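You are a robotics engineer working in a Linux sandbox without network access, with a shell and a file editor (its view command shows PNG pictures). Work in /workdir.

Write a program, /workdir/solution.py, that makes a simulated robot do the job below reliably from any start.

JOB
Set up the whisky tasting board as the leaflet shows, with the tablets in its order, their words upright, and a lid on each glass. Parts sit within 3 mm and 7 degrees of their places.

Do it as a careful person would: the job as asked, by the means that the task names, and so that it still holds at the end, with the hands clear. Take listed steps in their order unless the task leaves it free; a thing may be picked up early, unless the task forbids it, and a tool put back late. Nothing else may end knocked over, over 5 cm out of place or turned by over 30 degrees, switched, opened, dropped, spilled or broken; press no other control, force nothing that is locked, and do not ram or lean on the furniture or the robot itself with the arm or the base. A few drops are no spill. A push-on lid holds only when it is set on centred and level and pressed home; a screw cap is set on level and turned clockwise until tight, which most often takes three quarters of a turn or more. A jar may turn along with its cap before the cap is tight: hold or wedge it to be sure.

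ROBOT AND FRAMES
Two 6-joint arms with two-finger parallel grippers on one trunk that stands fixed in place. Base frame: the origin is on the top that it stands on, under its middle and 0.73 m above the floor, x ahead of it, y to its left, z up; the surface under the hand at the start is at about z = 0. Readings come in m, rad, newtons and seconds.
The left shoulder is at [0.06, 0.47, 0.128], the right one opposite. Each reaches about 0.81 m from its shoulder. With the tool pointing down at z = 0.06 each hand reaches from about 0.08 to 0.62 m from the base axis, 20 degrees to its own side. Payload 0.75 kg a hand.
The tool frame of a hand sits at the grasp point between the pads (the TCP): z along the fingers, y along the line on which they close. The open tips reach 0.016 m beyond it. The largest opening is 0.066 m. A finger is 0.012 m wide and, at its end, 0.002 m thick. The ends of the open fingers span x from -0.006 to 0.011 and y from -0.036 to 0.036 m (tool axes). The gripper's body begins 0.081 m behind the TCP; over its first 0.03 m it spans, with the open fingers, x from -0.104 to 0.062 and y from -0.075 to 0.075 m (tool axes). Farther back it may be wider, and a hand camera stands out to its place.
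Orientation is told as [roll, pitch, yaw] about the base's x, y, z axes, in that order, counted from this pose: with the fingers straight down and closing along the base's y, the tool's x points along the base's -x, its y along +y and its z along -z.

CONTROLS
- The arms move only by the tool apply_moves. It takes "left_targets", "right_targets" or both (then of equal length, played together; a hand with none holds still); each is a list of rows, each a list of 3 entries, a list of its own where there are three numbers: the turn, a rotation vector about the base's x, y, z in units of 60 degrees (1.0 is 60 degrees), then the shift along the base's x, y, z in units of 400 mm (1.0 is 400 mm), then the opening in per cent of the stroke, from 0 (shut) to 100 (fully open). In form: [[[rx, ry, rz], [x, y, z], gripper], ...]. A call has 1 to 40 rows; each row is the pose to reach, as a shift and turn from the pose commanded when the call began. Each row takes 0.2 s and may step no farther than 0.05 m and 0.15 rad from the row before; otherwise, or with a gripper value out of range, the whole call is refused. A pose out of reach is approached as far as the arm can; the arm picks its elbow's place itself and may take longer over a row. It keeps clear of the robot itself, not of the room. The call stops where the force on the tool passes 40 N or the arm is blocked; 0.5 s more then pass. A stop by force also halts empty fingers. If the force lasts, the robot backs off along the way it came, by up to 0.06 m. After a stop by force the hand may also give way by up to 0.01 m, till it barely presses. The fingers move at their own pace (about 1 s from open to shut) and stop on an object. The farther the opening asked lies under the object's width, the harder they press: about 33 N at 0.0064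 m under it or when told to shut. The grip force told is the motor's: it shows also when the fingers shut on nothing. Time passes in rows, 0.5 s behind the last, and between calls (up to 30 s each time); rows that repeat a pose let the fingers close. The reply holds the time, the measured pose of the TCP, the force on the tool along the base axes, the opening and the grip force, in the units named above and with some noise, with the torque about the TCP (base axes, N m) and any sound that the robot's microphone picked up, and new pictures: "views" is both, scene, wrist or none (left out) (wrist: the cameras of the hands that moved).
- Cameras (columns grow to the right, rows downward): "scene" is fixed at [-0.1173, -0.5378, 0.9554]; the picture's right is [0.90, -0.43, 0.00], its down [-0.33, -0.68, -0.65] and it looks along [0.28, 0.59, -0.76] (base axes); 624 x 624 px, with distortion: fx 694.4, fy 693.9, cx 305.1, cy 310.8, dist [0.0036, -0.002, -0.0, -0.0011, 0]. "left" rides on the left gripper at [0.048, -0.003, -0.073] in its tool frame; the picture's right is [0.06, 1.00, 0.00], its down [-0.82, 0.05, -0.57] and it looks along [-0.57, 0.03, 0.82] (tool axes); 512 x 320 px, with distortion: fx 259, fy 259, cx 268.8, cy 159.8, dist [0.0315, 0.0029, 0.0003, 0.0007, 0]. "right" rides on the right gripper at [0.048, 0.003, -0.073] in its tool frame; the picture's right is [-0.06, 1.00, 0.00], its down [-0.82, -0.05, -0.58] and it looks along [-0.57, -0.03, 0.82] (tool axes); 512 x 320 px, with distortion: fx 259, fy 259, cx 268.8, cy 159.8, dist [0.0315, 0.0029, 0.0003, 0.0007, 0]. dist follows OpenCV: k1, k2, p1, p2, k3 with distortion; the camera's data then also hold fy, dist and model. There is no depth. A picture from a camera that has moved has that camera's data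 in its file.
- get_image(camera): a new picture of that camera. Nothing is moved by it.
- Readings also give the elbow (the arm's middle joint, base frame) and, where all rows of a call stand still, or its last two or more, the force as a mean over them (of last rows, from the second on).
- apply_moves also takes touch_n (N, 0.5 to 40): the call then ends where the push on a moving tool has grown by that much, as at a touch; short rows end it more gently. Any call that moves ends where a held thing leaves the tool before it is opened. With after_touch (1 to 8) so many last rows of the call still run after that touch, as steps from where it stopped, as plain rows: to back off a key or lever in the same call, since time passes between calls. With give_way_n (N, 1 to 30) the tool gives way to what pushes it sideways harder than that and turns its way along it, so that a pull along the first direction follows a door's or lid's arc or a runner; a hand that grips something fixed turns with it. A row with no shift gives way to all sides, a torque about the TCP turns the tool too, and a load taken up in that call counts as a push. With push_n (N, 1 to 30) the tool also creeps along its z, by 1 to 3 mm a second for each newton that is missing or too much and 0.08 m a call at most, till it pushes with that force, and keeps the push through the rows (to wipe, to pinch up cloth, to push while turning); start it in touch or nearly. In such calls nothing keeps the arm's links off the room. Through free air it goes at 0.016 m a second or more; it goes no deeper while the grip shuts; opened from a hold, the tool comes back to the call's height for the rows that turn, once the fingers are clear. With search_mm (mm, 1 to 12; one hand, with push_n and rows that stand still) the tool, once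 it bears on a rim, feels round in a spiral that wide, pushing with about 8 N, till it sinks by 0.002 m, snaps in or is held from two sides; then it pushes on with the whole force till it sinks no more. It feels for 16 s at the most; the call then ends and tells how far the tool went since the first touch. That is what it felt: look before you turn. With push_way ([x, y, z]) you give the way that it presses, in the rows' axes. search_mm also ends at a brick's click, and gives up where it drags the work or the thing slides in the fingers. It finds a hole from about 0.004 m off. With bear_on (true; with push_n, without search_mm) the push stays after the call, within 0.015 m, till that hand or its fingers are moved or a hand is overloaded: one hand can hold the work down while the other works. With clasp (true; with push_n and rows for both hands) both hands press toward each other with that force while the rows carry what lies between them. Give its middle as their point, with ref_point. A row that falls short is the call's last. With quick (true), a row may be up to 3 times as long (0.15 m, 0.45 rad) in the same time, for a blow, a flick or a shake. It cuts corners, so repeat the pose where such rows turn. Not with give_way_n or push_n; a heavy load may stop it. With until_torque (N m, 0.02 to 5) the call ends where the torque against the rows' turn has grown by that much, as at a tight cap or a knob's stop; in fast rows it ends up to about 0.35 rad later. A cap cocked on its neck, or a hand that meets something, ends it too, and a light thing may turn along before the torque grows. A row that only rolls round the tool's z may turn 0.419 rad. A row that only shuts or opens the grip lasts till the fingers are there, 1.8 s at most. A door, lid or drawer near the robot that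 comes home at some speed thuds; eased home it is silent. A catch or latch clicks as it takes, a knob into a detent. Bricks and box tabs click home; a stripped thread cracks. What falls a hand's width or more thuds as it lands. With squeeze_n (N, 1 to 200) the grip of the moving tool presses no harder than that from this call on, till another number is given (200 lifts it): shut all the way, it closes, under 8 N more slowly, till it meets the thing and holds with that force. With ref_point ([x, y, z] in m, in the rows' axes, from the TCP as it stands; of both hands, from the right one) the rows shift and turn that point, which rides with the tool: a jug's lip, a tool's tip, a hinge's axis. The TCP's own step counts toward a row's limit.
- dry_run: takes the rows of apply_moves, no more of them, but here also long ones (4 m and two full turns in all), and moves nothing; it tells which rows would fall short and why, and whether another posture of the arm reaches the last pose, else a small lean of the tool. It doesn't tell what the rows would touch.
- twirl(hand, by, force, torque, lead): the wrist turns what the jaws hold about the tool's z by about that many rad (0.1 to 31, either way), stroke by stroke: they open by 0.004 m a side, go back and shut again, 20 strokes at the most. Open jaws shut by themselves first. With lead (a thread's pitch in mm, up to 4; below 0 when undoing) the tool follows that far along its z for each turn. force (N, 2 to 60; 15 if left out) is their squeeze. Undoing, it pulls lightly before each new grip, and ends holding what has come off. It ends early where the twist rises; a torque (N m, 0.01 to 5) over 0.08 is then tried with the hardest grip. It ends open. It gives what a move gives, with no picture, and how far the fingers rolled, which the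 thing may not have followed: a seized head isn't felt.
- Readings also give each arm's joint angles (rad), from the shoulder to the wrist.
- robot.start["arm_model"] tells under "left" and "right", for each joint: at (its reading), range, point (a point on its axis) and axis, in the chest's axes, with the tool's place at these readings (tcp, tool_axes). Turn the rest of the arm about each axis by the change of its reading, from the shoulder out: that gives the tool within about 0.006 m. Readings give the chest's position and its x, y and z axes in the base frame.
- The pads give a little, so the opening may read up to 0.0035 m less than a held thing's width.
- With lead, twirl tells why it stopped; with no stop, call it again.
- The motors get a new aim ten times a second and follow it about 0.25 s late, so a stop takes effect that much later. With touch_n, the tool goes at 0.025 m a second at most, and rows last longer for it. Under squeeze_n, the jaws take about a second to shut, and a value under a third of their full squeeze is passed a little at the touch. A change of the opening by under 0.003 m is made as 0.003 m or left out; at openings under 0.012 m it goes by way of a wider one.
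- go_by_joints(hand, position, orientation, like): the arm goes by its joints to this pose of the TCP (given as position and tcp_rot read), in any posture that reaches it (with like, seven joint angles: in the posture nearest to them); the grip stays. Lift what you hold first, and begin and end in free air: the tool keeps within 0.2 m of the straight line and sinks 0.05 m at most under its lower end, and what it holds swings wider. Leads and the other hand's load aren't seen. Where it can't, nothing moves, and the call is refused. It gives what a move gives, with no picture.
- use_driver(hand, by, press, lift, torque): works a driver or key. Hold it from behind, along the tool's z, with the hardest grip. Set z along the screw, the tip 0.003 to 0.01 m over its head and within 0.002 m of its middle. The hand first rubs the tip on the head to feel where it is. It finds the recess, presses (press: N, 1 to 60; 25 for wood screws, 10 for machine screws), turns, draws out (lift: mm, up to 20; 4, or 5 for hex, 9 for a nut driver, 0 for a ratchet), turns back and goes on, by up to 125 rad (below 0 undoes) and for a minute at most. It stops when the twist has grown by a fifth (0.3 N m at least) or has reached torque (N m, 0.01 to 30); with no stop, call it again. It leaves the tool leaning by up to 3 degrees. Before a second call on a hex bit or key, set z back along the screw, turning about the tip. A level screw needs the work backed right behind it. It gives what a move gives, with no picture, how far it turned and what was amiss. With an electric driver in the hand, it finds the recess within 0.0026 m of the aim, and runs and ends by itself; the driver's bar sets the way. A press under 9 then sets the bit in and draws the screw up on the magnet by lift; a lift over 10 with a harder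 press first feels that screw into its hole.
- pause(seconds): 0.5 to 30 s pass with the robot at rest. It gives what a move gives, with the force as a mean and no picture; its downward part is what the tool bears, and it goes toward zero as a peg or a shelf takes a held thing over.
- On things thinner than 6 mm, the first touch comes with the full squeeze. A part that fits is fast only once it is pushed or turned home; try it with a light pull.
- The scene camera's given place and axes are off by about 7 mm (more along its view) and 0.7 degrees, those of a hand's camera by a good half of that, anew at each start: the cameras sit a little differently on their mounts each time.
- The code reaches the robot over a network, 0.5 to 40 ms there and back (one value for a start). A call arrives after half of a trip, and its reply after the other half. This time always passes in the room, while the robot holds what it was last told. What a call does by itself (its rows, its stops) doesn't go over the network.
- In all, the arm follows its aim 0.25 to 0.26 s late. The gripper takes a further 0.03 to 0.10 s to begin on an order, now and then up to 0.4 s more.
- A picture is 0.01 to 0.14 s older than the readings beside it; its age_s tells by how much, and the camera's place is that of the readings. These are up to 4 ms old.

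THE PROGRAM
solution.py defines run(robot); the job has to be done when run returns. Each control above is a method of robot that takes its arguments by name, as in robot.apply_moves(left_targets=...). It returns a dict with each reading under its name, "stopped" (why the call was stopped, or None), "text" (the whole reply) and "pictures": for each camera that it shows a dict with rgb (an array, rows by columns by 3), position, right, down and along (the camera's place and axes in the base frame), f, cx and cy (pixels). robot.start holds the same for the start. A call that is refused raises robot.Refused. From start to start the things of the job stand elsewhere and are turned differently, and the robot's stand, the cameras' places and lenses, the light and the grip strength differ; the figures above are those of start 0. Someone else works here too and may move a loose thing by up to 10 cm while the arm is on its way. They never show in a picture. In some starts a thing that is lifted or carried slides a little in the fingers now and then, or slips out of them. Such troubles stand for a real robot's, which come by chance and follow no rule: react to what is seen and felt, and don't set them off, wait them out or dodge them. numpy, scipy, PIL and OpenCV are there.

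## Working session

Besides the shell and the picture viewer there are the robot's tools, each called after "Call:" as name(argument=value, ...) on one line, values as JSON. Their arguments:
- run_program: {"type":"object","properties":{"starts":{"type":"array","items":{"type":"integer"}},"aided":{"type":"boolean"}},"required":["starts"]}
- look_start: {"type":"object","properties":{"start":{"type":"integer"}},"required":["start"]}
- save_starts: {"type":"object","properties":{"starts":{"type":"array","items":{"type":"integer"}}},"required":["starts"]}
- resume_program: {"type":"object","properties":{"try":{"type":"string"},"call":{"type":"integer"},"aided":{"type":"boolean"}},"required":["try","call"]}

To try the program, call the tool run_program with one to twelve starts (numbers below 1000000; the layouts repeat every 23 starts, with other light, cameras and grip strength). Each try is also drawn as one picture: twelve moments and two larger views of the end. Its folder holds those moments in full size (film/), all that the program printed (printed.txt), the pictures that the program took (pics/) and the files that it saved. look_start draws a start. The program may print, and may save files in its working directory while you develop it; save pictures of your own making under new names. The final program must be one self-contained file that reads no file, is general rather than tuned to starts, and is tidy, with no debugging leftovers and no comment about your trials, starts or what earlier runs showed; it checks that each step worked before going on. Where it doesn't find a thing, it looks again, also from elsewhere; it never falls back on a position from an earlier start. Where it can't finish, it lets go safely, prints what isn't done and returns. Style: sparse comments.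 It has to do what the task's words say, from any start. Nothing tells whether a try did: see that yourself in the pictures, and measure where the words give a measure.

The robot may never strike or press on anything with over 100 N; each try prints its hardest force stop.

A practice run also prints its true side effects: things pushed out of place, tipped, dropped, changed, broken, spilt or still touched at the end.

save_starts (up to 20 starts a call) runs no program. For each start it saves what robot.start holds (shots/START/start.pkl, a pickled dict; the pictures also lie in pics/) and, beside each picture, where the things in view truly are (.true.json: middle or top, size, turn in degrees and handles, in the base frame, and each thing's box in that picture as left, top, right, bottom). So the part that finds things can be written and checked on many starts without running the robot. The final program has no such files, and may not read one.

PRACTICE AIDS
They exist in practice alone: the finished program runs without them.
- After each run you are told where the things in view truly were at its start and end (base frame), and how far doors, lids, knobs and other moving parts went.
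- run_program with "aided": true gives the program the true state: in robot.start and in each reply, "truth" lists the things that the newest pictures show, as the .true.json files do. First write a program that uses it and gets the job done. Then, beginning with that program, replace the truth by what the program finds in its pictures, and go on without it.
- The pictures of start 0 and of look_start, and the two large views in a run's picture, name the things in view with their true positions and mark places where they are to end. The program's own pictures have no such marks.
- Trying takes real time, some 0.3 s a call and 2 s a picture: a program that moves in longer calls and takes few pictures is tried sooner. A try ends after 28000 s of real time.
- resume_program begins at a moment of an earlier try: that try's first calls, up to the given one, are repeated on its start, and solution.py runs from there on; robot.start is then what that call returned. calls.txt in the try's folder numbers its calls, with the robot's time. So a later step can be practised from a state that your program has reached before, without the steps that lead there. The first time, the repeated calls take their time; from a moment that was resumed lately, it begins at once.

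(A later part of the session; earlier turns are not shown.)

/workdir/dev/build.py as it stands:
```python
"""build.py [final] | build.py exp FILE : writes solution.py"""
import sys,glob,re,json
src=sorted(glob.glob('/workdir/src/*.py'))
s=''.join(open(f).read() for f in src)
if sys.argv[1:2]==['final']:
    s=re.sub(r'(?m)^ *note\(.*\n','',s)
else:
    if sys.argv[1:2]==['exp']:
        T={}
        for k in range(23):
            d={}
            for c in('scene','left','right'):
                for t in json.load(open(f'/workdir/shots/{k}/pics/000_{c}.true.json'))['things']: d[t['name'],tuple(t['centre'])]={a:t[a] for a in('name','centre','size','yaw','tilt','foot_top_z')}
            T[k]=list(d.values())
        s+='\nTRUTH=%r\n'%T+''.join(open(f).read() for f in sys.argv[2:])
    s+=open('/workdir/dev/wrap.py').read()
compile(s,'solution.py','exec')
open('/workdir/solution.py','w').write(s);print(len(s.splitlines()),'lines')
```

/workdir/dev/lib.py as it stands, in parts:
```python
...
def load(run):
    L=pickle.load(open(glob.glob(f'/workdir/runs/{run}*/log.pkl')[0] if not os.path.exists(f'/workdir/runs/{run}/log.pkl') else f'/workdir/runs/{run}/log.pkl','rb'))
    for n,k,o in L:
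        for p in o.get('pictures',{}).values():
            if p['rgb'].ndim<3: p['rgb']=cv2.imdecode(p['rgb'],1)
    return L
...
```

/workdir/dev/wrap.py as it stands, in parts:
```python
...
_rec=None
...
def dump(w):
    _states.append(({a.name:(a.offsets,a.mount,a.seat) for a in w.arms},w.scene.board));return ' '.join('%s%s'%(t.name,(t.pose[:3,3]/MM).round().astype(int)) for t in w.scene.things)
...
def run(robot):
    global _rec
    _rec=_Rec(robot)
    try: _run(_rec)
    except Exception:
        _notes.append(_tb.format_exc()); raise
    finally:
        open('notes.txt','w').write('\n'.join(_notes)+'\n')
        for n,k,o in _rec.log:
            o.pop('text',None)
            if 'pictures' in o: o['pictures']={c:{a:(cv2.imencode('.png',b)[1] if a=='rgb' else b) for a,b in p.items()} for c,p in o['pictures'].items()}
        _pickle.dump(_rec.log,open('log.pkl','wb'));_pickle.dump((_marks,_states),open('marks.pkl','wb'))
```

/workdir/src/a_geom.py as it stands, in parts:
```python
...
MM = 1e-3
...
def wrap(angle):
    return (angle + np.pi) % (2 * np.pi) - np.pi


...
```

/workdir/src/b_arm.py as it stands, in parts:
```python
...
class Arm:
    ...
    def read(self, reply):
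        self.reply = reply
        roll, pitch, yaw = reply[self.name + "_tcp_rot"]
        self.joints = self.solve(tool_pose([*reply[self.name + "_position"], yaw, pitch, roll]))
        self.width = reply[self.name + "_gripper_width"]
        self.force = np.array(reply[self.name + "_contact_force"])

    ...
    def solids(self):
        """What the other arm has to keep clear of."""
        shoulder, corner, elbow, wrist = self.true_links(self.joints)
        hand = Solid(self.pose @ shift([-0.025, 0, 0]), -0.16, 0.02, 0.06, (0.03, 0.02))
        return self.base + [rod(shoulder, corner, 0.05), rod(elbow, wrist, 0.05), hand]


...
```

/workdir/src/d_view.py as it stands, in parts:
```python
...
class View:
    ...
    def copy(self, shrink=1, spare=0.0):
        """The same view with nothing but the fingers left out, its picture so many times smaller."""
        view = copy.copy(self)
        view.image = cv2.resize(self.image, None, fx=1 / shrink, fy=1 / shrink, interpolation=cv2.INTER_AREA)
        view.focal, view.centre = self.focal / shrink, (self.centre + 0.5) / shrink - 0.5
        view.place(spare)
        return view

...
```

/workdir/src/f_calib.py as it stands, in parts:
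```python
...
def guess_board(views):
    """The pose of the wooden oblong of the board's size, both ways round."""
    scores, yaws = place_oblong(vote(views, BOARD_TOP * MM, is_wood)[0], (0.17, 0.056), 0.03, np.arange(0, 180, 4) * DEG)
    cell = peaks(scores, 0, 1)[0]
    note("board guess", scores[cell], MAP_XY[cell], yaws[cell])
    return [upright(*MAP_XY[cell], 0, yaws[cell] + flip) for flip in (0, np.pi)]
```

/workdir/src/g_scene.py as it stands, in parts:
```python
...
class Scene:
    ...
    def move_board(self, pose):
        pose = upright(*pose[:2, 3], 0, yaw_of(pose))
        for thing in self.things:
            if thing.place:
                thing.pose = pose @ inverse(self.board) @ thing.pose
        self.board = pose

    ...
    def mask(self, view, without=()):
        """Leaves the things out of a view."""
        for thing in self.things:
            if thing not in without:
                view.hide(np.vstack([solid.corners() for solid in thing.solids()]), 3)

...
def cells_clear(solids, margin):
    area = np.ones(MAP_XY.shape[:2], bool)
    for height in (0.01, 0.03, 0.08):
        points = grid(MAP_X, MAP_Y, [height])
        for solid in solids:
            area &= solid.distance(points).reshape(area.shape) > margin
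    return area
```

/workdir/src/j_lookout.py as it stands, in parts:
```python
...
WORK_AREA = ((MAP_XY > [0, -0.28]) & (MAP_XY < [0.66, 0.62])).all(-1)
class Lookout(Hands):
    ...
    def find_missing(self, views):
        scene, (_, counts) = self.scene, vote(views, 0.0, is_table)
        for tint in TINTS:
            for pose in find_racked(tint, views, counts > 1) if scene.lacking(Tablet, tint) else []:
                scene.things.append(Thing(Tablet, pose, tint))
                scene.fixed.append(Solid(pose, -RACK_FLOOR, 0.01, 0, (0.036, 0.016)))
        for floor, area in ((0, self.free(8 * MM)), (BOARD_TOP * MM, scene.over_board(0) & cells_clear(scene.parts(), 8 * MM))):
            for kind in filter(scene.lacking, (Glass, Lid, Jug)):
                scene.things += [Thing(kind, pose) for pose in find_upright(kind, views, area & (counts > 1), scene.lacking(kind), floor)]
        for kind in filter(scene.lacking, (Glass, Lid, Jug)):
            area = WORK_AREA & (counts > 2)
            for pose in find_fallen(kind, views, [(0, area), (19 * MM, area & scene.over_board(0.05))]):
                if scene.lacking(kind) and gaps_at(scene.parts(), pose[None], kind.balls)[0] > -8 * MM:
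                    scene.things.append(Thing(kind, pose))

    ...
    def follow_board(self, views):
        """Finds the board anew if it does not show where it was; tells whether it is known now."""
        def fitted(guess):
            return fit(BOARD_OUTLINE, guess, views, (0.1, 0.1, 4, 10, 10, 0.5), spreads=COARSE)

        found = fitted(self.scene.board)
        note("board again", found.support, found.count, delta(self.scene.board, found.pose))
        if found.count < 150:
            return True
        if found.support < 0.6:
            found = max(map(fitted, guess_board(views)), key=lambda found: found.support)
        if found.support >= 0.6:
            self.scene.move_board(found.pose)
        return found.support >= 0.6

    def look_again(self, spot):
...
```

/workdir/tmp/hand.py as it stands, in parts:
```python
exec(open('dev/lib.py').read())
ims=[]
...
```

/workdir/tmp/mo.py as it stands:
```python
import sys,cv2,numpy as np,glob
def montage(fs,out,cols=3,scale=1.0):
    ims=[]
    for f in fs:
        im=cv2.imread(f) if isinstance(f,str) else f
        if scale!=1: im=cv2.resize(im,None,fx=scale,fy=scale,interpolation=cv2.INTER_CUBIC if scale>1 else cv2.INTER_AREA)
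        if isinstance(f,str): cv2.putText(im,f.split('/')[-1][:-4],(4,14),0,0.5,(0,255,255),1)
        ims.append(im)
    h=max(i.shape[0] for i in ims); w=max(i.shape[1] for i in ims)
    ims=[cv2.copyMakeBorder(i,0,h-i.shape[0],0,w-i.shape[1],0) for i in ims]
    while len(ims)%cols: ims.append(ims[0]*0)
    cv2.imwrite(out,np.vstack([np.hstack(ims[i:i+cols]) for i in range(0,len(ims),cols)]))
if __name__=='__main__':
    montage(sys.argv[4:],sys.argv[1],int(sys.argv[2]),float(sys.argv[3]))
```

```bash
cd /workdir && python3 - <<'E'
s=open('dev/wrap.py').read()
s=s.replace("_pickle.dump(_rec.log,open('log.pkl','wb'));","[_pickle.dump(_rec.log[i:i+100],open('log%02d.pkl'%(i//100),'wb')) for i in range(0,len(_rec.log),100)];")
open('dev/wrap.py','w').write(s)
s=open('dev/lib.py').read()
a=s.index("    L=pickle.load(open(glob");b=s.index("\n",a)
s=s[:a]+"    d=f'/workdir/runs/{run}' if os.path.isdir(f'/workdir/runs/{run}') else sorted(glob.glob(f'/workdir/runs/{run}*'))[0];L=sum((pickle.load(open(f,'rb')) for f in sorted(glob.glob(d+'/log*.pkl'))),[])"+s[b:]
open('dev/lib.py','w').write(s)
E
ls runs/*/log.pkl | wc -l; ls runs/*/log.pkl | tr '\n' ' '; ls shots | wc -l; ls shots/3 shots/3/pics; python3 dev/build.py; cp -r src src_v5
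```

```text
56
runs/003_start0/log.pkl runs/004_start0/log.pkl runs/004_start1/log.pkl runs/004_start2/log.pkl runs/004_start4/log.pkl runs/007_start0/log.pkl runs/008_start1/log.pkl runs/009_start0/log.pkl runs/009_start11/log.pkl runs/009_start18/log.pkl runs/010_start25/log.pkl runs/010_start26/log.pkl runs/010_start28/log.pkl runs/010_start31/log.pkl runs/010_start32/log.pkl runs/010_start36/log.pkl runs/010_start37/log.pkl runs/010_start38/log.pkl runs/010_start40/log.pkl runs/010_start44/log.pkl runs/011_start0/log.pkl runs/011_start3/log.pkl runs/012_start18/log.pkl runs/012_start47/log.pkl runs/012_start9/log.pkl runs/013_start18/log.pkl runs/013_start9/log.pkl runs/014_start48/log.pkl runs/014_start50/log.pkl runs/014_start51/log.pkl runs/014_start52/log.pkl runs/014_start53/log.pkl runs/014_start54/log.pkl runs/015_start55/log.pkl runs/015_start56/log.pkl runs/015_start57/log.pkl runs/015_start58/log.pkl runs/015_start59/log.pkl runs/015_start60/log.pkl runs/015_start61/log.pkl runs/015_start62/log.pkl runs/015_start63/log.pkl runs/015_start64/log.pkl runs/016_start59/log.pkl runs/017_start74/log.pkl runs/017_start82/log.pkl runs/017_start84/log.pkl runs/017_start85/log.pkl runs/018_start82/log.pkl runs/018_start84/log.pkl runs/018_start85/log.pkl runs/020_start10/log.pkl runs/020_start12/log.pkl runs/020_start2/log.pkl runs/020_start5/log.pkl runs/020_start8/log.pkl 23
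shots/3:
pics
start.pkl

shots/3/pics:
000_left.json
000_left.png
000_left.true.json
000_right.json
000_right.png
000_right.true.json
000_scene.json
000_scene.png
000_scene.true.json
2127 lines
```

Call:
run_program(starts=[9,36,5,85])

```text
start 9: the program ran to its end; ended at 1530 s after 833 calls; force stops 0; side effects: none; picture: runs/021_start9/film.png
truly, at the start (base frame, m): tasting board middle [0.359, 0.205, 0.012], turned -89.0 degrees; nosing glass middle [0.331, 0.457, 0.028], turned -113.0 degrees; nosing lid middle [0.199, 0.217, 0.013], turned 76.0 degrees; yellow tablet middle [0.263, 0.32, 0.027], turned -90.0 degrees; nosing glass middle [0.385, 0.49, 0.063], turned 128.0 degrees; nosing lid middle [0.127, 0.26, 0.013], turned 84.0 degrees; red tablet middle [0.263, 0.25, 0.027], turned -90.0 degrees; nosing glass middle [0.49, -0.064, 0.063], turned -4.0 degrees; nosing lid middle [0.477, 0.141, 0.013], turned 163.0 degrees; blue tablet middle [0.263, 0.39, 0.027], turned -90.0 degrees; little jug middle [0.31, -0.069, 0.034], turned -20.0 degrees; perished seal middle [0.458, -0.44, 0.004], turned 90.0 degrees; optic top middle [0.458, -0.36, 0.01], turned 90.0 degrees; sight glass middle [0.458, -0.28, 0.026], turned 90.0 degrees; optic leaflet middle [0.627, -0.32, 0.133], turned -90.0 degrees; corked nut middle [0.458, -0.21, 0.021], turned 90.0 degrees
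truly, at the end (base frame, m): tasting board middle [0.359, 0.207, 0.012], turned -89.0 degrees; nosing glass middle [0.376, 0.332, 0.077], turned 31.0 degrees; nosing lid middle [0.377, 0.174, 0.145], turned 81.0 degrees; yellow tablet middle [0.317, 0.33, 0.031], turned -89.0 degrees; nosing glass middle [0.378, 0.173, 0.077], turned 128.0 degrees; nosing lid middle [0.376, 0.253, 0.145], turned 87.0 degrees; red tablet middle [0.318, 0.252, 0.031], turned -89.0 degrees; nosing glass middle [0.376, 0.253, 0.077], turned -2.0 degrees; nosing lid middle [0.376, 0.332, 0.145], turned 163.0 degrees; blue tablet middle [0.319, 0.171, 0.031], turned -90.0 degrees; little jug middle [0.363, 0.073, 0.048], turned -88.0 degrees; new seal middle [0.328, -0.44, 0.004], turned 90.0 degrees; perished seal middle [0.458, -0.44, 0.004], turned 90.0 degrees; optic top middle [0.458, -0.36, 0.01], turned 90.0 degrees; sight glass middle [0.458, -0.28, 0.026], turned 90.0 degrees; optic leaflet middle [0.627, -0.32, 0.133], turned -90.0 degrees

start 36: the program ran to its end; ended at 712 s after 476 calls; force stops 0; side effects: none; picture: runs/021_start36/film.png
truly, at the start (base frame, m): tasting board middle [0.374, 0.202, 0.012], turned -87.0 degrees; nosing glass middle [0.565, 0.449, 0.063], turned -18.0 degrees; nosing lid middle [0.269, -0.069, 0.013], turned -109.0 degrees; yellow tablet middle [0.213, 0.27, 0.027], turned -90.0 degrees; nosing glass middle [0.439, 0.517, 0.063], turned -164.0 degrees; nosing lid middle [0.085, 0.226, 0.013], turned 170.0 degrees; red tablet middle [0.213, 0.2, 0.027], turned -90.0 degrees; nosing glass middle [0.382, -0.115, 0.063], turned -171.0 degrees; nosing lid middle [0.177, -0.068, 0.013], turned -92.0 degrees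; blue tablet middle [0.213, 0.34, 0.027], turned -90.0 degrees; little jug middle [0.141, 0.076, 0.034], turned -25.0 degrees; perished seal middle [0.408, -0.49, 0.004], turned 90.0 degrees; optic top middle [0.408, -0.41, 0.01], turned 90.0 degrees; sight glass middle [0.408, -0.33, 0.026], turned 90.0 degrees; new seal middle [0.278, -0.49, 0.004], turned 90.0 degrees; optic leaflet middle [0.577, -0.37, 0.133], turned -90.0 degrees
truly, at the end (base frame, m): tasting board middle [0.373, 0.202, 0.012], turned -87.0 degrees; nosing glass middle [0.39, 0.248, 0.077], turned -15.0 degrees; nosing lid middle [0.385, 0.329, 0.145], turned -105.0 degrees; yellow tablet middle [0.327, 0.324, 0.031], turned -88.0 degrees; nosing glass middle [0.393, 0.169, 0.077], turned -162.0 degrees; nosing lid middle [0.393, 0.168, 0.145], turned 173.0 degrees; red tablet middle [0.331, 0.244, 0.031], turned -87.0 degrees; nosing glass middle [0.385, 0.328, 0.077], turned -169.0 degrees; nosing lid middle [0.39, 0.249, 0.145], turned -89.0 degrees; blue tablet middle [0.335, 0.164, 0.031], turned -87.0 degrees; little jug middle [0.38, 0.07, 0.048], turned -86.0 degrees; optic top middle [0.408, -0.41, 0.01], turned 90.0 degrees; sight glass middle [0.408, -0.33, 0.026], turned 90.0 degrees; new seal middle [0.278, -0.49, 0.004], turned 90.0 degrees; perished seal middle [0.408, -0.49, 0.004], turned 90.0 degrees; optic leaflet middle [0.577, -0.37, 0.133], turned -90.0 degrees

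start 5: the program ran to its end; ended at 772 s after 515 calls; force stops 0; side effects: none; picture: runs/021_start5/film.png
truly, at the start (base frame, m): tasting board middle [0.446, 0.225, 0.012], turned -95.0 degrees; nosing glass middle [0.116, 0.338, 0.063], turned -98.0 degrees; nosing lid middle [0.298, 0.019, 0.013], turned 59.0 degrees; yellow tablet middle [0.263, 0.32, 0.027], turned -90.0 degrees; nosing glass middle [0.297, 0.133, 0.063], turned -51.0 degrees; nosing lid middle [0.349, -0.068, 0.013], turned 73.0 degrees; red tablet middle [0.263, 0.25, 0.027], turned -90.0 degrees; nosing glass middle [0.43, -0.119, 0.063], turned 73.0 degrees; nosing lid middle [0.465, -0.008, 0.013], turned -150.0 degrees; blue tablet middle [0.263, 0.39, 0.027], turned -90.0 degrees; little jug middle [0.106, 0.108, 0.034], turned -158.0 degrees; scrap tray middle [0.328, -0.185, 0.011], turned -90.0 degrees; sight glass middle [0.458, -0.28, 0.026], turned 90.0 degrees; tasting board leaflet middle [0.627, 0.21, 0.133], turned -90.0 degrees
truly, at the end (base frame, m): tasting board middle [0.445, 0.225, 0.012], turned -94.0 degrees; nosing glass middle [0.466, 0.268, 0.077], turned -12.0 degrees; nosing lid middle [0.461, 0.189, 0.145], turned 55.0 degrees; yellow tablet middle [0.415, 0.353, 0.031], turned -95.0 degrees; nosing glass middle [0.461, 0.189, 0.077], turned -56.0 degrees; nosing lid middle [0.465, 0.268, 0.145], turned 69.0 degrees; red tablet middle [0.408, 0.272, 0.031], turned -95.0 degrees; nosing glass middle [0.474, 0.349, 0.077], turned 68.0 degrees; nosing lid middle [0.475, 0.349, 0.145], turned -139.0 degrees; blue tablet middle [0.403, 0.193, 0.031], turned -94.0 degrees; little jug middle [0.434, 0.092, 0.048], turned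 -95.0 degrees; new seal middle [0.328, -0.44, 0.004], turned 90.0 degrees; perished seal middle [0.458, -0.44, 0.004], turned 90.0 degrees; optic top middle [0.458, -0.36, 0.01], turned 90.0 degrees; sight glass middle [0.458, -0.28, 0.026], turned 90.0 degrees; optic leaflet middle [0.627, -0.32, 0.133], turned -90.0 degrees

start 85: the program ran to its end; ended at 708 s after 464 calls; force stops 0; side effects: none; picture: runs/021_start85/film.png
truly, at the start (base frame, m): tasting board middle [0.384, 0.223, 0.012], turned -104.0 degrees; nosing glass middle [0.296, 0.508, 0.063], turned 75.0 degrees; nosing lid middle [0.343, -0.013, 0.013], turned 93.0 degrees; yellow tablet middle [0.263, 0.32, 0.027], turned -90.0 degrees; nosing glass middle [0.44, 0.456, 0.063], turned -42.0 degrees; nosing lid middle [0.117, 0.347, 0.013], turned 130.0 degrees; red tablet middle [0.263, 0.25, 0.027], turned -90.0 degrees; nosing glass middle [0.445, -0.054, 0.063], turned -40.0 degrees; nosing lid middle [0.141, 0.061, 0.013], turned -171.0 degrees; blue tablet middle [0.263, 0.39, 0.027], turned -90.0 degrees; little jug middle [0.163, -0.058, 0.034], turned 166.0 degrees; perished seal middle [0.458, -0.44, 0.004], turned 90.0 degrees; new seal middle [0.328, -0.44, 0.004], turned 90.0 degrees; optic top middle [0.458, -0.36, 0.01], turned 90.0 degrees; sight glass middle [0.458, -0.28, 0.026], turned 90.0 degrees; optic leaflet middle [0.627, -0.32, 0.133], turned -90.0 degrees
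truly, at the end (base frame, m): tasting board middle [0.384, 0.223, 0.012], turned -104.0 degrees; nosing glass middle [0.412, 0.262, 0.077], turned 77.0 degrees; nosing lid middle [0.412, 0.262, 0.145], turned 94.0 degrees; yellow tablet middle [0.375, 0.354, 0.031], turned -105.0 degrees; nosing glass middle [0.392, 0.185, 0.077], turned -41.0 degrees; nosing lid middle [0.432, 0.34, 0.145], turned 132.0 degrees; red tablet middle [0.356, 0.276, 0.031], turned -105.0 degrees; nosing glass middle [0.433, 0.34, 0.077], turned -34.0 degrees; nosing lid middle [0.393, 0.184, 0.145], turned -165.0 degrees; blue tablet middle [0.337, 0.198, 0.031], turned -104.0 degrees; little jug middle [0.352, 0.093, 0.048], turned -105.0 degrees; new seal middle [0.328, -0.44, 0.004], turned 90.0 degrees; perished seal middle [0.458, -0.44, 0.004], turned 90.0 degrees; optic top middle [0.458, -0.36, 0.01], turned 90.0 degrees; sight glass middle [0.458, -0.28, 0.026], turned 90.0 degrees; optic leaflet middle [0.627, -0.32, 0.133], turned -90.0 degrees
```

```bash
cd /workdir && ls runs/021_start9 && cat runs/021_start9/printed.txt | head; python3 dev/sum.py 021; grep -E "MOVE|fallen|STATE" runs/021_start9/notes.txt | cut -c1-260
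```

```text
calls.txt
film
film.png
log00.pkl
log01.pkl
log02.pkl
log03.pkl
log04.pkl
log05.pkl
log06.pkl
log07.pkl
log08.pkl
marks.pkl
notes.txt
pics
printed.txt
solution.py
021_start36 76:yel v-1 115:red v-2 152:blu v-1 186:gla v0 219:gla v1 255:gla~R v-0 287:gla v0 322:lid v1 357:lid v1 392:lid v1 427:jug v2
021_start5 77:yel v-1 111:red v-3 144:blu v-1 180:gla v1 221:gla v-0 262:gla~R v-0 288:gla v0 334:lid v1 367:lid~R v1 397:lid v1 431:lid v1 466:jug v2
021_start85 76:yel v-1 112:red v-2 146:blu v-1 184:gla v0 217:gla v0 248:gla~R v1 279:gla v0 312:lid v1 349:lid v1 379:lid v0 413:jug v1
021_start9 167:yel v-0 201:red v-1 239:blu v-1 274:gla v-0 313:gla~R <322 refit 1mm s0.55> v1 347:gla v-0 
   [388 TROUBLE no way was found to bring the glass 1] <403 refit 0mm s0.09> <450 refit 5mm s0.05> 450:gla~ <463 slid 1deg 4mm s0.48> v2 479:gla v0 519:lid v0 552:lid v-0 584:lid v1 621:jugR <652 slid 9deg 3mm s0.89> v4 
   [653 TROUBLE there is no room to set the jug down] v-0 686:jug~R v2 718:jug v2 
   [778 TROUBLE the board is not where it was] 
   [805 TROUBLE the board is not where it was]
76 fallen? glass [(0.64, [386.0, 485.0, 0.0], 3), (0.64, [386.0, 485.0, 0.0], 3), (0.64, [386.0, 485.0, 0.0], 3), (0.64, [386.0, 484.0, 0.0], 3)]
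121 fallen? glass [(0.73, [395.0, 489.0, 0.0], 5), (0.7, [380.0, 485.0, 0.0], 4), (0.7, [386.0, 483.0, 0.0], 4), (0.7, [384.0, 484.0, 0.0], 4)]
167 fallen? glass [(0.7, [396.0, 483.0, 1.0], 6), (0.7, [395.0, 483.0, 1.0], 6), (0.7, [393.0, 482.0, 1.0], 5), (0.69, [383.0, 484.0, -0.0], 4)]
167 STATE yellow tablet[264 321   5] red tablet[264 252   5] blue tablet[264 391   5] glass[490 -63   1] glass[386 491   0] lid[128 261   0] lid[200 219   0] lid[478 142   1] jug[300 -63   2]
167 MOVE yellow tablet left 1.29 pitch 0.00 0.03 from [264.   321.16   5.01] to [318.05 330.85   9.  ] True
201 MOVE red tablet left 0.80 pitch -0.00 0.07 from [263.84 251.5    4.99] to [319.15 250.85   9.  ] True
239 MOVE blue tablet left 0.79 pitch -0.00 0.06 from [264.2  390.83   4.99] to [320.25 170.86   9.  ] True
274 MOVE glass left 0.01 pitch 0.00 0.09 from [385.6  490.57  -0.08] to [378.24 171.66  14.  ] True
313 MOVE glass right 2.72 pitch -20.00 -20.29 from [490.05 -62.87   0.54] to [255.   4.   0.] False
347 MOVE glass left 0.05 pitch 0.00 -0.16 from [254.18   3.2   -0.67] to [377.15 251.65  14.  ] True
403 fallen? glass [(0.7, [373.0, 258.0, 14.0], 3), (0.69, [373.0, 258.0, 14.0], 3), (0.69, [373.0, 257.0, 14.0], 2), (0.69, [373.0, 258.0, 14.0], 3)]
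403 STATE yellow tablet[317 331   9] red tablet[319 251   9] blue tablet[320 171   9] glass[377 252  14] glass[378 172  14] lid[128 261   0] lid[200 218   0] lid[478 142   1] jug[300 -63   2]
450 fallen? glass [(0.68, [375.0, 167.0, 14.0], 3), (0.67, [375.0, 167.0, 14.0], 3), (0.67, [375.0, 167.0, 14.0], 3), (0.66, [375.0, 167.0, 14.0], 3)]
450 STATE yellow tablet[317 331   9] red tablet[319 251   9] blue tablet[320 171   9] glass[377 252  14] glass[378 172  14] lid[128 261   0] lid[200 219   0] lid[478 142   2] jug[300 -63   2] glass[260 455  28]
450 MOVE glass left 5.05 pitch 38.38 -49.18 from [260.   455.05  28.01] to [339. 448.   0.] False
479 MOVE glass left 0.07 pitch -0.00 0.37 from [340.36 447.13   0.06] to [375.42 331.97  14.  ] True
519 MOVE lid left 1.62 pitch 0.00 -0.11 from [199.92 218.58   0.06] to [377.75 171.99 132.5 ] True
552 MOVE lid left 1.64 pitch -0.00 -0.31 from [127.91 261.49  -0.17] to [376.59 251.98 132.5 ] True
584 MOVE lid left 1.85 pitch -0.00 0.25 from [478.02 142.39   2.04] to [375.42 331.97 132.5 ] True
621 MOVE jug right 3.37 pitch -20.00 -20.15 from [300.02 -63.16   2.22] to [361.02  84.73  14.  ] True
686 STATE yellow tablet[318 332   9] red tablet[319 252   9] blue tablet[321 172   9] glass[378 253  14] glass[379 173  14] lid[377 253 132] lid[379 173 132] lid[376 333 132] jug[301 -63   2] glass[378 333  14]
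686 MOVE jug right 2.57 pitch -0.00 -0.37 from [300.62 -63.3    2.24] to [252. -11.   0.] False
718 MOVE jug left 0.76 pitch 0.00 0.04 from [252.22 -10.65   1.71] to [362.01  85.78  14.  ] True
792 STATE yellow tablet[318 332   9] red tablet[319 252   9] blue tablet[321 172   9] glass[377 254  14] glass[379 173  14] lid[377 253 132] lid[379 173 132] lid[376 333 132] jug[362  86  14] glass[378 333  14]
820 STATE yellow tablet[318 332   9] red tablet[319 252   9] blue tablet[321 172   9] glass[377 253  14] glass[378 173  14] lid[377 253 132] lid[378 173 132] lid[376 333 132] jug[362  86  14] glass[378 333  14]
```

```bash
cd /workdir && grep -E "board again" runs/021*/notes.txt runs/015*/notes.txt runs/018*/notes.txt| cut -c1-200; sed -n '/^621 MOVE/,/^686 STATE/p' runs/021_start9/notes.txt | grep -v "step\|arrived" | cut -c1-200 | head -40
```

```text
runs/021_start36/notes.txt:475 board again 0.65 2073 [-0.1 -0.   0.1 -0.2 -0.  -0.7]
runs/021_start5/notes.txt:514 board again 0.65 2175 [-0.1 -0.   0.  -0.5 -0.2 -0.3]
runs/021_start85/notes.txt:463 board again 0.68 2232 [ 0.   0.  -0.   0.1 -0.1  0.1]
runs/021_start9/notes.txt:403 board again 0.78 2207 [-0.   0.  -0.  -0.6 -0.  -0.1]
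runs/021_start9/notes.txt:450 board again 0.81 3243 [0.  0.1 0.1 0.1 0.3 0.4]
runs/021_start9/notes.txt:686 board again 0.68 1760 [-0.   0.   0.1  0.9  1.   0.3]
runs/021_start9/notes.txt:778 board again 0.60 2166 [-0.1  0.  -0.  -0.1 -0.3  0.5]
runs/021_start9/notes.txt:792 board again 0.68 2433 [-0.1  0.  -0.  -0.1  0.3 -0.1]
runs/021_start9/notes.txt:805 board again 0.60 2207 [-0.1  0.1  0.  -0.  -0.4  0.1]
runs/021_start9/notes.txt:820 board again 0.65 2375 [-0.2  0.   0.1 -0.1 -0.1  0.4]
runs/021_start9/notes.txt:832 board again 0.61 2171 [-0.1  0.  -0.   0.1 -0.1  0.4]
runs/018_start82/notes.txt:495 board again 0.62 2135 [ 0.  -0.   0.1 -0.1 -0.2 -0.6]
runs/018_start84/notes.txt:438 board again 0.64 2228 [-0.  -0.  -0.   0.3 -0.1 -0.1]
runs/018_start85/notes.txt:252 board again 0.83 2490 [-0.1 -0.1  0.  -0.  -0.3 -0.1]
runs/018_start85/notes.txt:282 board again 0.84 1212 [ 0.1  0.  -0.   0.   0.3 -0.1]
runs/018_start85/notes.txt:297 board again 0.84 1556 [-0.  -0.   0.   0.4 -0.4 -0.2]
runs/018_start85/notes.txt:311 board again 0.85 1620 [-0.  -0.  -0.  -0.2  0.4  0.3]
runs/018_start85/notes.txt:325 board again 0.81 1675 [-0.1  0.   0.1 -0.  -0.3 -0.3]
runs/018_start85/notes.txt:339 board again 0.82 1799 [-0.  -0.  -0.1 -0.3  0.3 -0.5]
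runs/018_start85/notes.txt:354 board again 0.80 1819 [-0.1  0.   0.  -0.1 -0.4 -0.2]
runs/018_start85/notes.txt:368 board again 0.85 1519 [-0.   0.  -0.   0.4  0.3  0.1]
runs/018_start85/notes.txt:382 board again 0.84 1964 [-0.1 -0.   0.   0.1 -0.3 -0.7]
runs/018_start85/notes.txt:463 board again 0.96 85 [ 0.  -0.   0.2 -0.6  0.9 -0.2]
runs/018_start85/notes.txt:509 board again 0.83 3991 [-0.   0.2 -0.1 -0.1  0.3  0.2]
621 MOVE jug right 3.37 pitch -20.00 -20.15 from [300.02 -63.16   2.22] to [361.02  84.73  14.  ] True
623 refit jug [0.81, 0.81] 125 [ 0.1  0.3  1.1 -0.  -0.1 -0.1] 
628 refit jug [0.82, 0.84] 116 [ 0.4  0.1 -1.6  0.1 -0.1  0.3] 
628 in tool [ 0.2 -0.2  1.4  0.2  0.7 -0.1]
629 gripped 47.00 21.70 [ 0.4 -0.3 -0.2  0.6  0.7  0.3]
631   slid? 0.61 106 0.61 106 [0. 0. 0. 0. 0. 0.]
631 in hand jug 0.80 106 [ 0.1  0.  -0.9  0.8  0.6  0.2] 47.00 
633   slid? 0.69 106 0.69 106 [0. 0. 0. 0. 0. 0.]
633 in hand jug 0.89 106 [-0.1  0.2  0.9 -0.2 -0.1 -0.1] 47.00 
633 board [1.0, 1.0] 28 [-0.  -0.  -0.1  0.1  0.4  0.3] 
642   slid? 0.65 106 0.66 106 [-0.1  0.  -0.6  0.   0.  -0.1]
642 in hand jug 0.82 106 [-0.2  0.1 -0.8 -0.   0.1 -0.3] 47.00 
642 board [0.86, 0.9] 32 [-0.  -0.  -0.   0.   0.7  0.3] 
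652   slid? 0.41 107 0.68 103 [ 6.7 -4.2 -2.4  1.1  1.5  0.8]
652 in hand jug 0.89 103 [ 7.3 -3.8 -3.   1.3  2.4  0.5] 47.00 
652 DOWN 4.47 4.09 [ 7.  -3.7 -3.3  1.7  2.5  6.2] [-3.4 -6.2 -1.9]
653 REPLAN inf
653 TROUBLE there is no room to set the jug down
653 REPLAN 0.77
655   slid? 0.42 102 0.55 104 [ 0.3 -0.8 -0.3  0.1  0.2 -0.3]
655   slid? 0.42 102 0.56 105 [ 0.3 -0.8 -0.3  0.1  0.2 -0.3]
655 in hand jug 0.76 105 [-1.  -2.2  0.7  1.2 -1.1 -0.9] 46.20 
659   slid? 0.58 106 0.63 98 [ 1.7  1.4  0.7 -0.2  0.3 -0. ]
659 in hand jug 0.79 98 [ 2.   1.3  1.1 -0.1  0.4  0. ] 46.20 
668   slid? 0.53 96 0.67 103 [-1.5 -1.2  0.8  0.2 -0.1 -0.1]
668 in hand jug 0.80 103 [-1.8 -1.8  0.6  0.8 -0.8  0.2] 45.90 
668 DOWN -0.47 2.01 [-0.2 -0.1  0.2  0.3  0.2 -0.2] [1.  1.4 5.1]
669 released [-0.2 -0.   0.1  0.1 -0.5 -0.1]
686 board again 0.68 1760 [-0.   0.   0.1  0.9  1.   0.3]
686 refit jug [0.91, 0.91] 374 [-0.7 -0.1  7.7  0.2 -0.3  0.1] 
686 STATE yellow tablet[318 332   9] red tablet[319 252   9] blue tablet[321 172   9] glass[378 253  14] glass[379 173  14] lid[377 253 132] lid[379 173 132] lid[376 333 132] jug[301 -63   2] glass[37
```

```bash
cd /workdir && cat src/d_view.py
```

```text
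# ---------------------------------------------------------------- pictures

STEP, FALL, DARK_LINE, THIN_LINE, ANY_LINE = range(5)
FINGER_OUTLINE = np.array([[20.3, 29.0, -45], [8.7, 0.2, 15.6], [-1.15, -0.2, 14.5], [-23.3, 6.0, -45]]) * MM


def sample(image, uv):
    flat = uv.astype(np.float32).reshape(uv.shape[0], -1, 2)
    values = cv2.remap(image, flat, None, cv2.INTER_LINEAR, borderMode=cv2.BORDER_REPLICATE)
    return values.reshape(uv.shape[:-1] + image.shape[2:])


def blur(image, sigma):
    return cv2.GaussianBlur(image, (0, 0), sigma)


def hues(colours):
    """Red and blue against green, on a log scale."""
    return np.log((colours[..., ::2] + 6) / (colours[..., 1:2] + 6))


def finger_outlines(width):
    return [(FINGER_OUTLINE + [0, width / 2, 0]) * [1, side, 1] for side in (1, -1)]


def contrast(change, colour):
    """Strength of a change of colour; one of hue counts more than one of light."""
    level = norm(colour, axis=-1) + 25
    light = (change * colour).sum(-1) / (level - 24.9)
    return np.sqrt(0.6 * light ** 2 + 6 * np.maximum((change ** 2).sum(-1) - light ** 2, 0)) / level


class View:
    """A picture of a hand camera with the readings that go with it."""

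    def __init__(self, arm, picture):
        self.arm, self.joints, self.width = arm, arm.joints, arm.width
        self.image = blur(picture["rgb"].astype(np.float32), 0.7)
        self.focal = np.array([picture["f"], picture.get("fy", picture["f"])], np.float32)
        self.centre = np.array([picture["cx"], picture["cy"]], np.float32)
        self.lens = np.float32(picture["dist"])
        self.place()

    def place(self, spare=0.0):
        """Takes over the arm's present calibration. With spare, edges that touch the fingers' insides stay in sight."""
        self.tool = self.arm.true_pose(self.joints)
        self.pose = self.tool @ self.arm.mount
        self.size, self.free, self.maps = np.array(self.image.shape[1::-1]), np.ones(self.image.shape[:2], np.uint8), {}
        for outline in finger_outlines(self.width + 2 * spare):
            self.hide(carry(self.tool, outline), 4)

    def copy(self, shrink=1, spare=0.0):
        """The same view with nothing but the fingers left out, its picture so many times smaller."""
        view = copy.copy(self)
        view.image = cv2.resize(self.image, None, fx=1 / shrink, fy=1 / shrink, interpolation=cv2.INTER_AREA)
        view.focal, view.centre = self.focal / shrink, (self.centre + 0.5) / shrink - 0.5
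        view.place(spare)
        return view

    def hide(self, points, margin):
        """Leaves out the part of the picture that a convex thing covers."""
        points = carry(inverse(self.pose), points)
        points = points[points[:, 2] > 8 * MM]
        if len(points) > 2:
            hull = cv2.convexHull(np.clip(self.pixels(points), -4000, 4000).astype(np.int32))
            cv2.fillConvexPoly(self.free, hull, 0)
            cv2.polylines(self.free, [hull], True, 0, 2 * margin)

    def pixels(self, points):
        """Where points given in the camera's frame show."""
        z = np.maximum(points[..., 2], 1e-3)
        x, y = points[..., 0] / z, points[..., 1] / z
        k1, k2, p1, p2, _ = self.lens
        rr = np.minimum(x * x + y * y, 3)
        gain = 1 + rr * (k1 + rr * k2) + 2 * (p1 * y + p2 * x)
        return np.stack([x * gain + p2 * rr, y * gain + p1 * rr], -1) * self.focal + self.centre

    def project(self, points):
        return self.pixels(carry(inverse(self.pose), points))

    def shows(self, uv):
        inside = (uv[..., 0] > 2) & (uv[..., 1] > 2) & (uv[..., 0] < self.size[0] - 3) & (uv[..., 1] < self.size[1] - 3)
        u, v = (np.where(inside, uv[..., i] + 0.5, 0).astype(np.int32) for i in (0, 1))
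        return inside & (self.free[v, u] > 0)

    def edges_near(self, uv, normals, kinds, scale, spread):
        """How far along each normal the nearest fitting edge lies, and how clear it is."""
        half = np.select([kinds < DARK_LINE, kinds == THIN_LINE], [0.5, 1.5], np.clip(1.1 * MM * scale, 1.5, 6))[:, None, None]
        ticks = np.arange(-2.5 * spread - 1.5, 2.5 * spread + 1.6, 0.5)
        spots = uv[:, None] + normals[:, None] * ticks[:, None]
        along = normals[:, None, ::-1] * [1, -1]

        def strip(across):
            return sum(sample(self.image, spots + normals[:, None] * across + along * k) for k in (-1, 0, 1)) / 3

        before, after = strip(-half), strip(half)
        colour = (before + after).mean(1, keepdims=True) / 2
        fall = (before - after)[..., 0] / (colour[..., 0] + 15)
        kind = kinds[:, None]
        strength = np.where(kind == FALL, fall, contrast(before - after, colour))
        if (kinds >= DARK_LINE).any():
            middle = (strip(-half / 3) + strip(half / 3)).mean(-1) / 2
            level = colour.mean(-1) + 15
            dip, uneven = ((before + after).mean(-1) / 2 - middle) / level, 0.3 * abs((before - after).mean(-1)) / level
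            strength = np.where(kind < DARK_LINE, strength, (np.where(kind == ANY_LINE, abs(dip), dip) - uneven) / 2)
        low, mid, high = strength[:, :-2], strength[:, 1:-1], strength[:, 2:]
        peaks = (mid >= low) & (mid > high) & (mid > 0.015)
        merit = peaks * np.sqrt(np.clip(mid, 0, 0.2)) * np.exp(-0.5 * (ticks[1:-1] / spread / 1.5) ** 2)
        pick = np.arange(len(uv)), merit.argmax(1)
        low, mid, high = low[pick], mid[pick], high[pick]
        offsets = ticks[1:-1][pick[1]] + 0.25 * (low - high) / np.minimum(low - 2 * mid + high, -1e-6)
        return offsets * peaks[pick], peaks[pick] * np.clip(mid / 0.06, 0, 1)

    def edge_map(self, lines, tolerance):
        """For eight directions, how clear an edge or a dark line there is near each pixel."""
        if (lines, tolerance) not in self.maps:
            image = self.image
            if lines:
                grey = image.mean(-1)
                xx, xy, yy = (cv2.Sobel(grey, -1, a, 2 - a) / 4 for a in (2, 1, 0))
                strength = np.maximum(np.sqrt((xx - yy) ** 2 + 4 * xy ** 2) - 0.5 * np.maximum(-xx - yy, 0) * 4, 0)
                strength *= (xx + yy > 0) / (blur(grey, 2) + 15) / 0.1
            else:
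                dx, dy = cv2.Sobel(image, -1, 1, 0) / 8, cv2.Sobel(image, -1, 0, 1) / 8
                xx, yy = contrast(dx, image) ** 2, contrast(dy, image) ** 2
                xy = (contrast(dx + dy, image) ** 2 - xx - yy) / 2
                xx, xy, yy = blur(xx, 0.8), blur(xy, 0.8), blur(yy, 0.8)
                strength = ((xx - yy) ** 2 + 4 * xy ** 2) ** 0.25 / 0.08
            strength = np.clip(strength * 1.15 - 0.15, 0, 1) * self.free
            double = np.arctan2(2 * xy, xx - yy)
            disc = cv2.getStructuringElement(cv2.MORPH_ELLIPSE, (2 * tolerance + 1,) * 2)
            layers = []
            for k in range(8):
                layer = strength * np.clip(2.5 * np.cos(double - k * np.pi / 4) - 1.2, 0, 1)
                layer = blur(cv2.dilate(layer, disc), 0.6 * tolerance)
                layers.append(255 * layer * (1 - 0.7 * blur(layer, 4 + 2 * tolerance)))
            self.maps[lines, tolerance] = np.array(layers).astype(np.uint8)
        return self.maps[lines, tolerance]


# ---------------------------------------------------------------- outlines and their fit

class Outline:
    """The edges that a shape shows from a given eye point."""

    def __init__(self):
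        self.creases, self.flanks, self.tubes = np.zeros((0, 15)), np.zeros((0, 5)), np.zeros((0, 8))

    def sweep(self, corners, origins, outward, up, kind=STEP, inner=False):
        """Adds the creases of an anticlockwise profile at each station; inner ones show within the silhouette too."""
        corners = np.array(corners, float) * MM
        sides = unit(np.diff(corners, axis=0))[:, ::-1] * [1, -1]
        axes = np.stack(np.broadcast_arrays(outward, up, origins)[:2], 1)
        for corner, first, second in zip(corners[1:-1], sides, sides[1:]):
            parts = [origins + corner @ axes, np.cross(axes[:, 0], axes[:, 1]), first @ axes, second @ axes]
            flags = [kind, inner, first[0] * second[1] > first[1] * second[0]]
            self.creases = np.vstack([self.creases, np.c_[np.hstack(parts), np.tile(flags, (len(axes), 1))]])
        return self

    def rims(self, corners, count=40, centre=(0, 0, 0), **options):
        return self.sweep(corners, np.tile(np.array(centre, float) * MM, (count, 1)), circle(1, 0, count), Z, **options)

    def straight(self, corners, first, last, outward, up, count, **options):
        origins = np.linspace(first, last, count) * MM
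        return self.sweep(corners, origins, np.array(outward, float), np.array(up, float), **options)

    def flank(self, profile, count, kind=STEP):
        """Adds the sides of a turned body with this profile of radii and heights."""
        points, tangents = along_curve(np.array(profile, float) * MM, count)
        self.flanks = np.vstack([self.flanks, np.c_[points, tangents[:, 1], -tangents[:, 0], np.full(count, kind)]])
        return self

    def tube(self, path, radius, count, kind=STEP):
        points, tangents = along_curve(np.array(path, float) * MM, count)
        self.tubes = np.vstack([self.tubes, np.c_[points, tangents, np.tile([radius * MM, kind], (count, 1))]])
        return self

    def seen_from(self, eye):
        """Points on the edges, the outward normals of their planes of sight, and their kinds."""
        points, tangents, first, second = (self.creases[:, k:k + 3] for k in (0, 3, 6, 9))
        rays = points - eye
        front = [(rays * normal).sum(1) < 0 for normal in (first, second)]
        planes = unit(np.cross(rays, tangents))
        outward = np.where((front[0] & front[1])[:, None], first, first + second)
        planes *= np.sign((planes * outward).sum(1, keepdims=True))
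        keep = np.where(front[0] == front[1], front[0] * self.creases[:, 13], self.creases[:, 14]) > 0
        found = [np.c_[points, planes, self.creases[:, 12]][keep]]
        r, z, nr, nz, kinds = self.flanks.T
        cosine = (nr * r - nz * (eye[2] - z)) / (nr * np.hypot(eye[0], eye[1]) + 1e-12)
        centres, radii = self.tubes[:, :3], self.tubes[:, 6:7]
        across = unit(np.cross(centres - eye, self.tubes[:, 3:6]))
        for side in (1, -1):
            angle = np.arctan2(eye[1], eye[0]) + side * np.arccos(np.clip(cosine, -1, 1))
            c, s = np.cos(angle), np.sin(angle)
            found.append(np.c_[r * c, r * s, z, nr * c, nr * s, nz, kinds][abs(cosine) < 0.95])
            found.append(np.c_[centres + side * radii * across, side * across, self.tubes[:, 7]][(radii[:, 0] > 0) | (side > 0)])
        found = np.vstack(found)
        return found[:, :3], found[:, 3:6], found[:, 6].astype(int)


def along_curve(corners, count):
    lengths = np.r_[0, np.cumsum(norm(np.diff(corners, axis=0), axis=1))]
    curve = make_interp_spline(lengths, corners, min(2, len(corners) - 1))
    at = (np.arange(count) + 0.5) / count * lengths[-1]
    return curve(at), unit(curve(at, 1))


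Fit = namedtuple("Fit", "pose support closeness count weight")
FINE, COARSE = (3, 2, 1.5, 1.5), (8, 6, 4, 3, 2, 1.5)


def fit(outline, pose, views, play, pivot=None, spreads=(4, 3, 2, 1.5, 1, 1)):
    """Draws an outline onto the edges in the views.

    play is how far the pose may be off, in degrees and mm about the pivot. The result tells what share
    of the edge points found an edge, how closely, how many were in sight, and how well they fix the pose.
    """
    pivot = pose if pivot is None else pivot
    local = inverse(pivot) @ pose
    prior = np.diag(1 / (np.array(play, float) * np.repeat([DEG, MM], 3)) ** 2)
    change = np.zeros(6)
    for spread in spreads:
        placed, rows = twist(change) @ local, [np.zeros((0, 8))]
        for view in views:
            T = inverse(view.pose) @ pivot @ placed
            points, planes, kinds = outline.seen_from(inverse(T)[:3, 3])
            seen, facing = carry(T, points), planes @ T[:3, :3].T
            uv = view.pixels(seen)
            ok = view.shows(uv) & (seen[:, 2] > 15 * MM)
            if ok.any():
                scale = view.focal[0] / seen[ok, 2]
                offsets, clarity = view.edges_near(uv[ok], unit(facing[ok, :2]), kinds[ok], scale, spread)
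                lever, push = carry(placed, points[ok]) - change[3:], planes[ok] @ placed[:3, :3].T
                gain = scale / norm(facing[ok, :2], axis=1)
                rows.append(np.c_[np.c_[np.cross(lever, push), push] * gain[:, None], offsets, clarity])
        rows = np.vstack(rows)
        slopes, offsets, clarity = rows[:, :6], rows[:, 6], rows[:, 7]
        step = np.zeros(6)
        for width in np.array([2, 1.4, 1, 1, 1]) * spread * 0.6:
            trust = clarity / (1 + ((offsets - slopes @ step) / width) ** 2) ** 2 / (0.3 + 0.3 * spread) ** 2
            weight = slopes.T @ (slopes * trust[:, None])
            step = np.linalg.solve(weight + prior, slopes.T @ (trust * offsets) - prior @ change)
        change = change + step
    misses, shares = abs(offsets - slopes @ step), np.minimum(2 * clarity, 1) / max(len(rows), 1)
    return Fit(pivot @ twist(change) @ local, shares @ (misses < spread), shares @ np.exp(-misses ** 2), len(rows), weight)


def match(outline, pose, moves, views, tolerance, most=70):
    """For each move of a pose, how well the outline lies on edges, and in how many views."""
    total, sight = np.zeros((2, len(moves)))
    for view in views:
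        back = inverse(view.pose)
        T = back @ pose
        points, planes, kinds = outline.seen_from(inverse(T)[:3, 3])
        keep = np.flatnonzero(kinds < THIN_LINE)
        keep = keep[np.linspace(0, len(keep) - 1, min(most, len(keep))).astype(int)]
        if T[2, 3] < 0.02 or (abs(view.pixels(carry(T, points)) - view.size / 2) > view.size / 2 + 60).any(1).all():
            continue
        facing = planes[keep] @ T[:3, :3].T
        layer = np.rint(np.arctan2(facing[:, 1], facing[:, 0]) / (np.pi / 8)).astype(int) % 8
        uv = view.pixels(carry(np.float32(back @ moves @ pose), np.float32(points[keep])))
        ok = view.shows(uv)
        u, v = (np.where(ok, uv[..., i] + 0.5, 0).astype(np.int32) for i in (0, 1))
        for lines in set(kinds[keep] == DARK_LINE):
            values = view.edge_map(bool(lines), tolerance)[layer, v, u] * (ok & ((kinds[keep] == DARK_LINE) == lines))
            total += values.mean(1) / 255
        sight += ok.mean(1)
    return total, sight
```

```bash
cd /workdir && python3 - <<'E'
s=open('src/j_lookout.py').read()
s=s.replace("""            area = WORK_AREA & (counts > 2)
""","""            alike = [solid for thing in scene.things if thing.kind in (kind, Glass) for solid in thing.solids()]
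            area = WORK_AREA & (counts > 2) & cells_clear(alike, 14 * MM)
""")
s=s.replace("""        found = fitted(self.scene.board)
""","""        views = [view.copy() for view in views]
        for view in views:
            self.scene.mask(view)
        found = fitted(self.scene.board)
""")
s=s.replace("""        if found.support < 0.6:
            found = max(map(fitted, guess_board(views)), key=lambda found: found.support)
        if found.support >= 0.6:
            self.scene.move_board(found.pose)
        return found.support >= 0.6
""","""        if found.support < 0.65:
            found = max(found, *map(fitted, guess_board(views)), key=lambda found: found.support)
        if found.support > 0.55:
            self.scene.move_board(found.pose)
        return found.support > 0.55
""")
open('src/j_lookout.py','w').write(s)
E
cat src/f_calib.py | sed -n 1,75p; echo "DROPS=dict(lid=3,jug=1);SKIP=();SPACED=True" > tmp/cfg.py; python3 dev/build.py exp tmp/drop.py tmp/cfg.py
```

```text
# ---------------------------------------------------------------- calibration

# Joint offsets, camera mount and seat of an arm: how far each may be off.
ARM_PLAY = np.r_[[3 * DEG] * 6, [0.5 * DEG] * 3, [4 * MM] * 3, [0.6 * DEG] * 2, 1e-6, 6 * MM, 6 * MM, 2 * MM]
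MODEL_NOISE = np.diag(np.repeat([0.03 * DEG, 0.15 * MM], 3) ** 2)

Sighting = namedtuple("Sighting", "arm joints seen root")


def sighting(view, found):
    """Where a fit about the camera puts a thing in the camera's frame, and how surely."""
    root = np.linalg.cholesky(inverse(inverse(found.weight + 100 * np.eye(6)) + MODEL_NOISE)).T
    return Sighting(view.arm, view.joints, inverse(view.pose) @ found.pose, root)


def sight_board(view, guesses, roughly):
    """Fits the board in one view. Roughly placed cameras are first turned till the outline matches."""
    fits = []
    for guess in guesses:
        if roughly:
            angles = np.arange(-8, 8.1) * DEG
            turns = grid(angles, angles, np.arange(-6, 7, 2) * DEG, [0], [0], [0])
            moves = view.pose @ twist(turns) @ inverse(view.pose)
            guess = moves[match(BOARD_OUTLINE, guess, moves, [view], 2, 120)[0].argmax()] @ guess
        spreads = (5, 4, 3, 2, 1.5, 1, 1) if roughly else (3, 2, 1.5, 1, 1)
        fits.append(fit(BOARD_OUTLINE, guess, [view], (4, 4, 4, 15, 15, 15), view.pose, spreads))
    best = max(range(len(fits)), key=lambda i: fits[i].support * fits[i].count)
    found = fits[best]
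    return (best, sighting(view, found)) if found.support > 0.75 and found.count > 120 else (None, None)


def sight_fingers(views):
    """Fits the open fingers in the mean of several views, in which all else blurs away."""
    view = views[0].copy()
    view.image, view.free = np.mean([v.image for v in views], 0), np.ones_like(view.free)
    outline = fingers_outline(np.mean([v.width for v in views]))
    offsets = np.arange(-10, 10.1) * MM
    moves = view.tool @ shift(grid(offsets, offsets, offsets[::2])) @ inverse(view.tool)
    guess = moves[match(outline, view.tool, moves, [view], 2)[0].argmax()] @ view.tool
    found = fit(outline, guess, [view], (0.7, 0.7, 0.7, 5, 5, 5), view.pose, (5, 4, 3, 2, 1.5, 1, 1))
    note("fingers", view.arm.name, found.support, found.count)
    return sighting(view, found) if found.support > 0.7 else None


def calibrate(arms, board, sightings, fingers):
    """Finds the arms' errors from sightings of the board; returns the board's pose and each sighting's misfit."""
    groups = [[s for s in sightings if s.arm is arm] for arm in arms]
    tables = [[np.array(column) for column in list(zip(*group))[1:]] for group in groups]

    def adopt(x):
        for arm, errors in zip(arms, x[3:].reshape(len(arms), -1) * ARM_PLAY):
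            arm.offsets, arm.mount = errors[:6], arm.given_mount @ twist(errors[6:12])
            arm.seat = shift(arm.shoulder) @ twist(errors[12:]) @ shift(-arm.shoulder)
        return board @ upright(0.01 * x[0], 0.01 * x[1], 0, 0.03 * x[2])

    def misfits(x):
        back, parts = inverse(adopt(x)), [np.zeros((0, 6))]
        for arm, table in zip(arms, tables):
            if table:
                joints, seen, roots = table
                parts.append(np.einsum("nij,nj->ni", roots, untwist(seen @ back @ arm.true_pose(joints) @ arm.mount)))
        return np.vstack(parts)

    def residuals(x):
        misfit = misfits(x)
        size = norm(misfit, axis=1, keepdims=True) + 1e-9
        tips = [0.5 * s.root @ untwist(s.seen @ s.arm.mount) for s in fingers if s]
        return np.concatenate([(misfit * np.sqrt(6 * (np.hypot(size, 3) - 3)) / size).ravel(), *tips, x[3:]])

    x = least_squares(residuals, np.zeros(3 + len(arms) * len(ARM_PLAY)), max_nfev=40).x
    sizes = dict(zip(map(id, sum(groups, [])), norm(misfits(x), axis=1)))
    return adopt(x), np.array([sizes[id(s)] for s in sightings])

2186 lines
```

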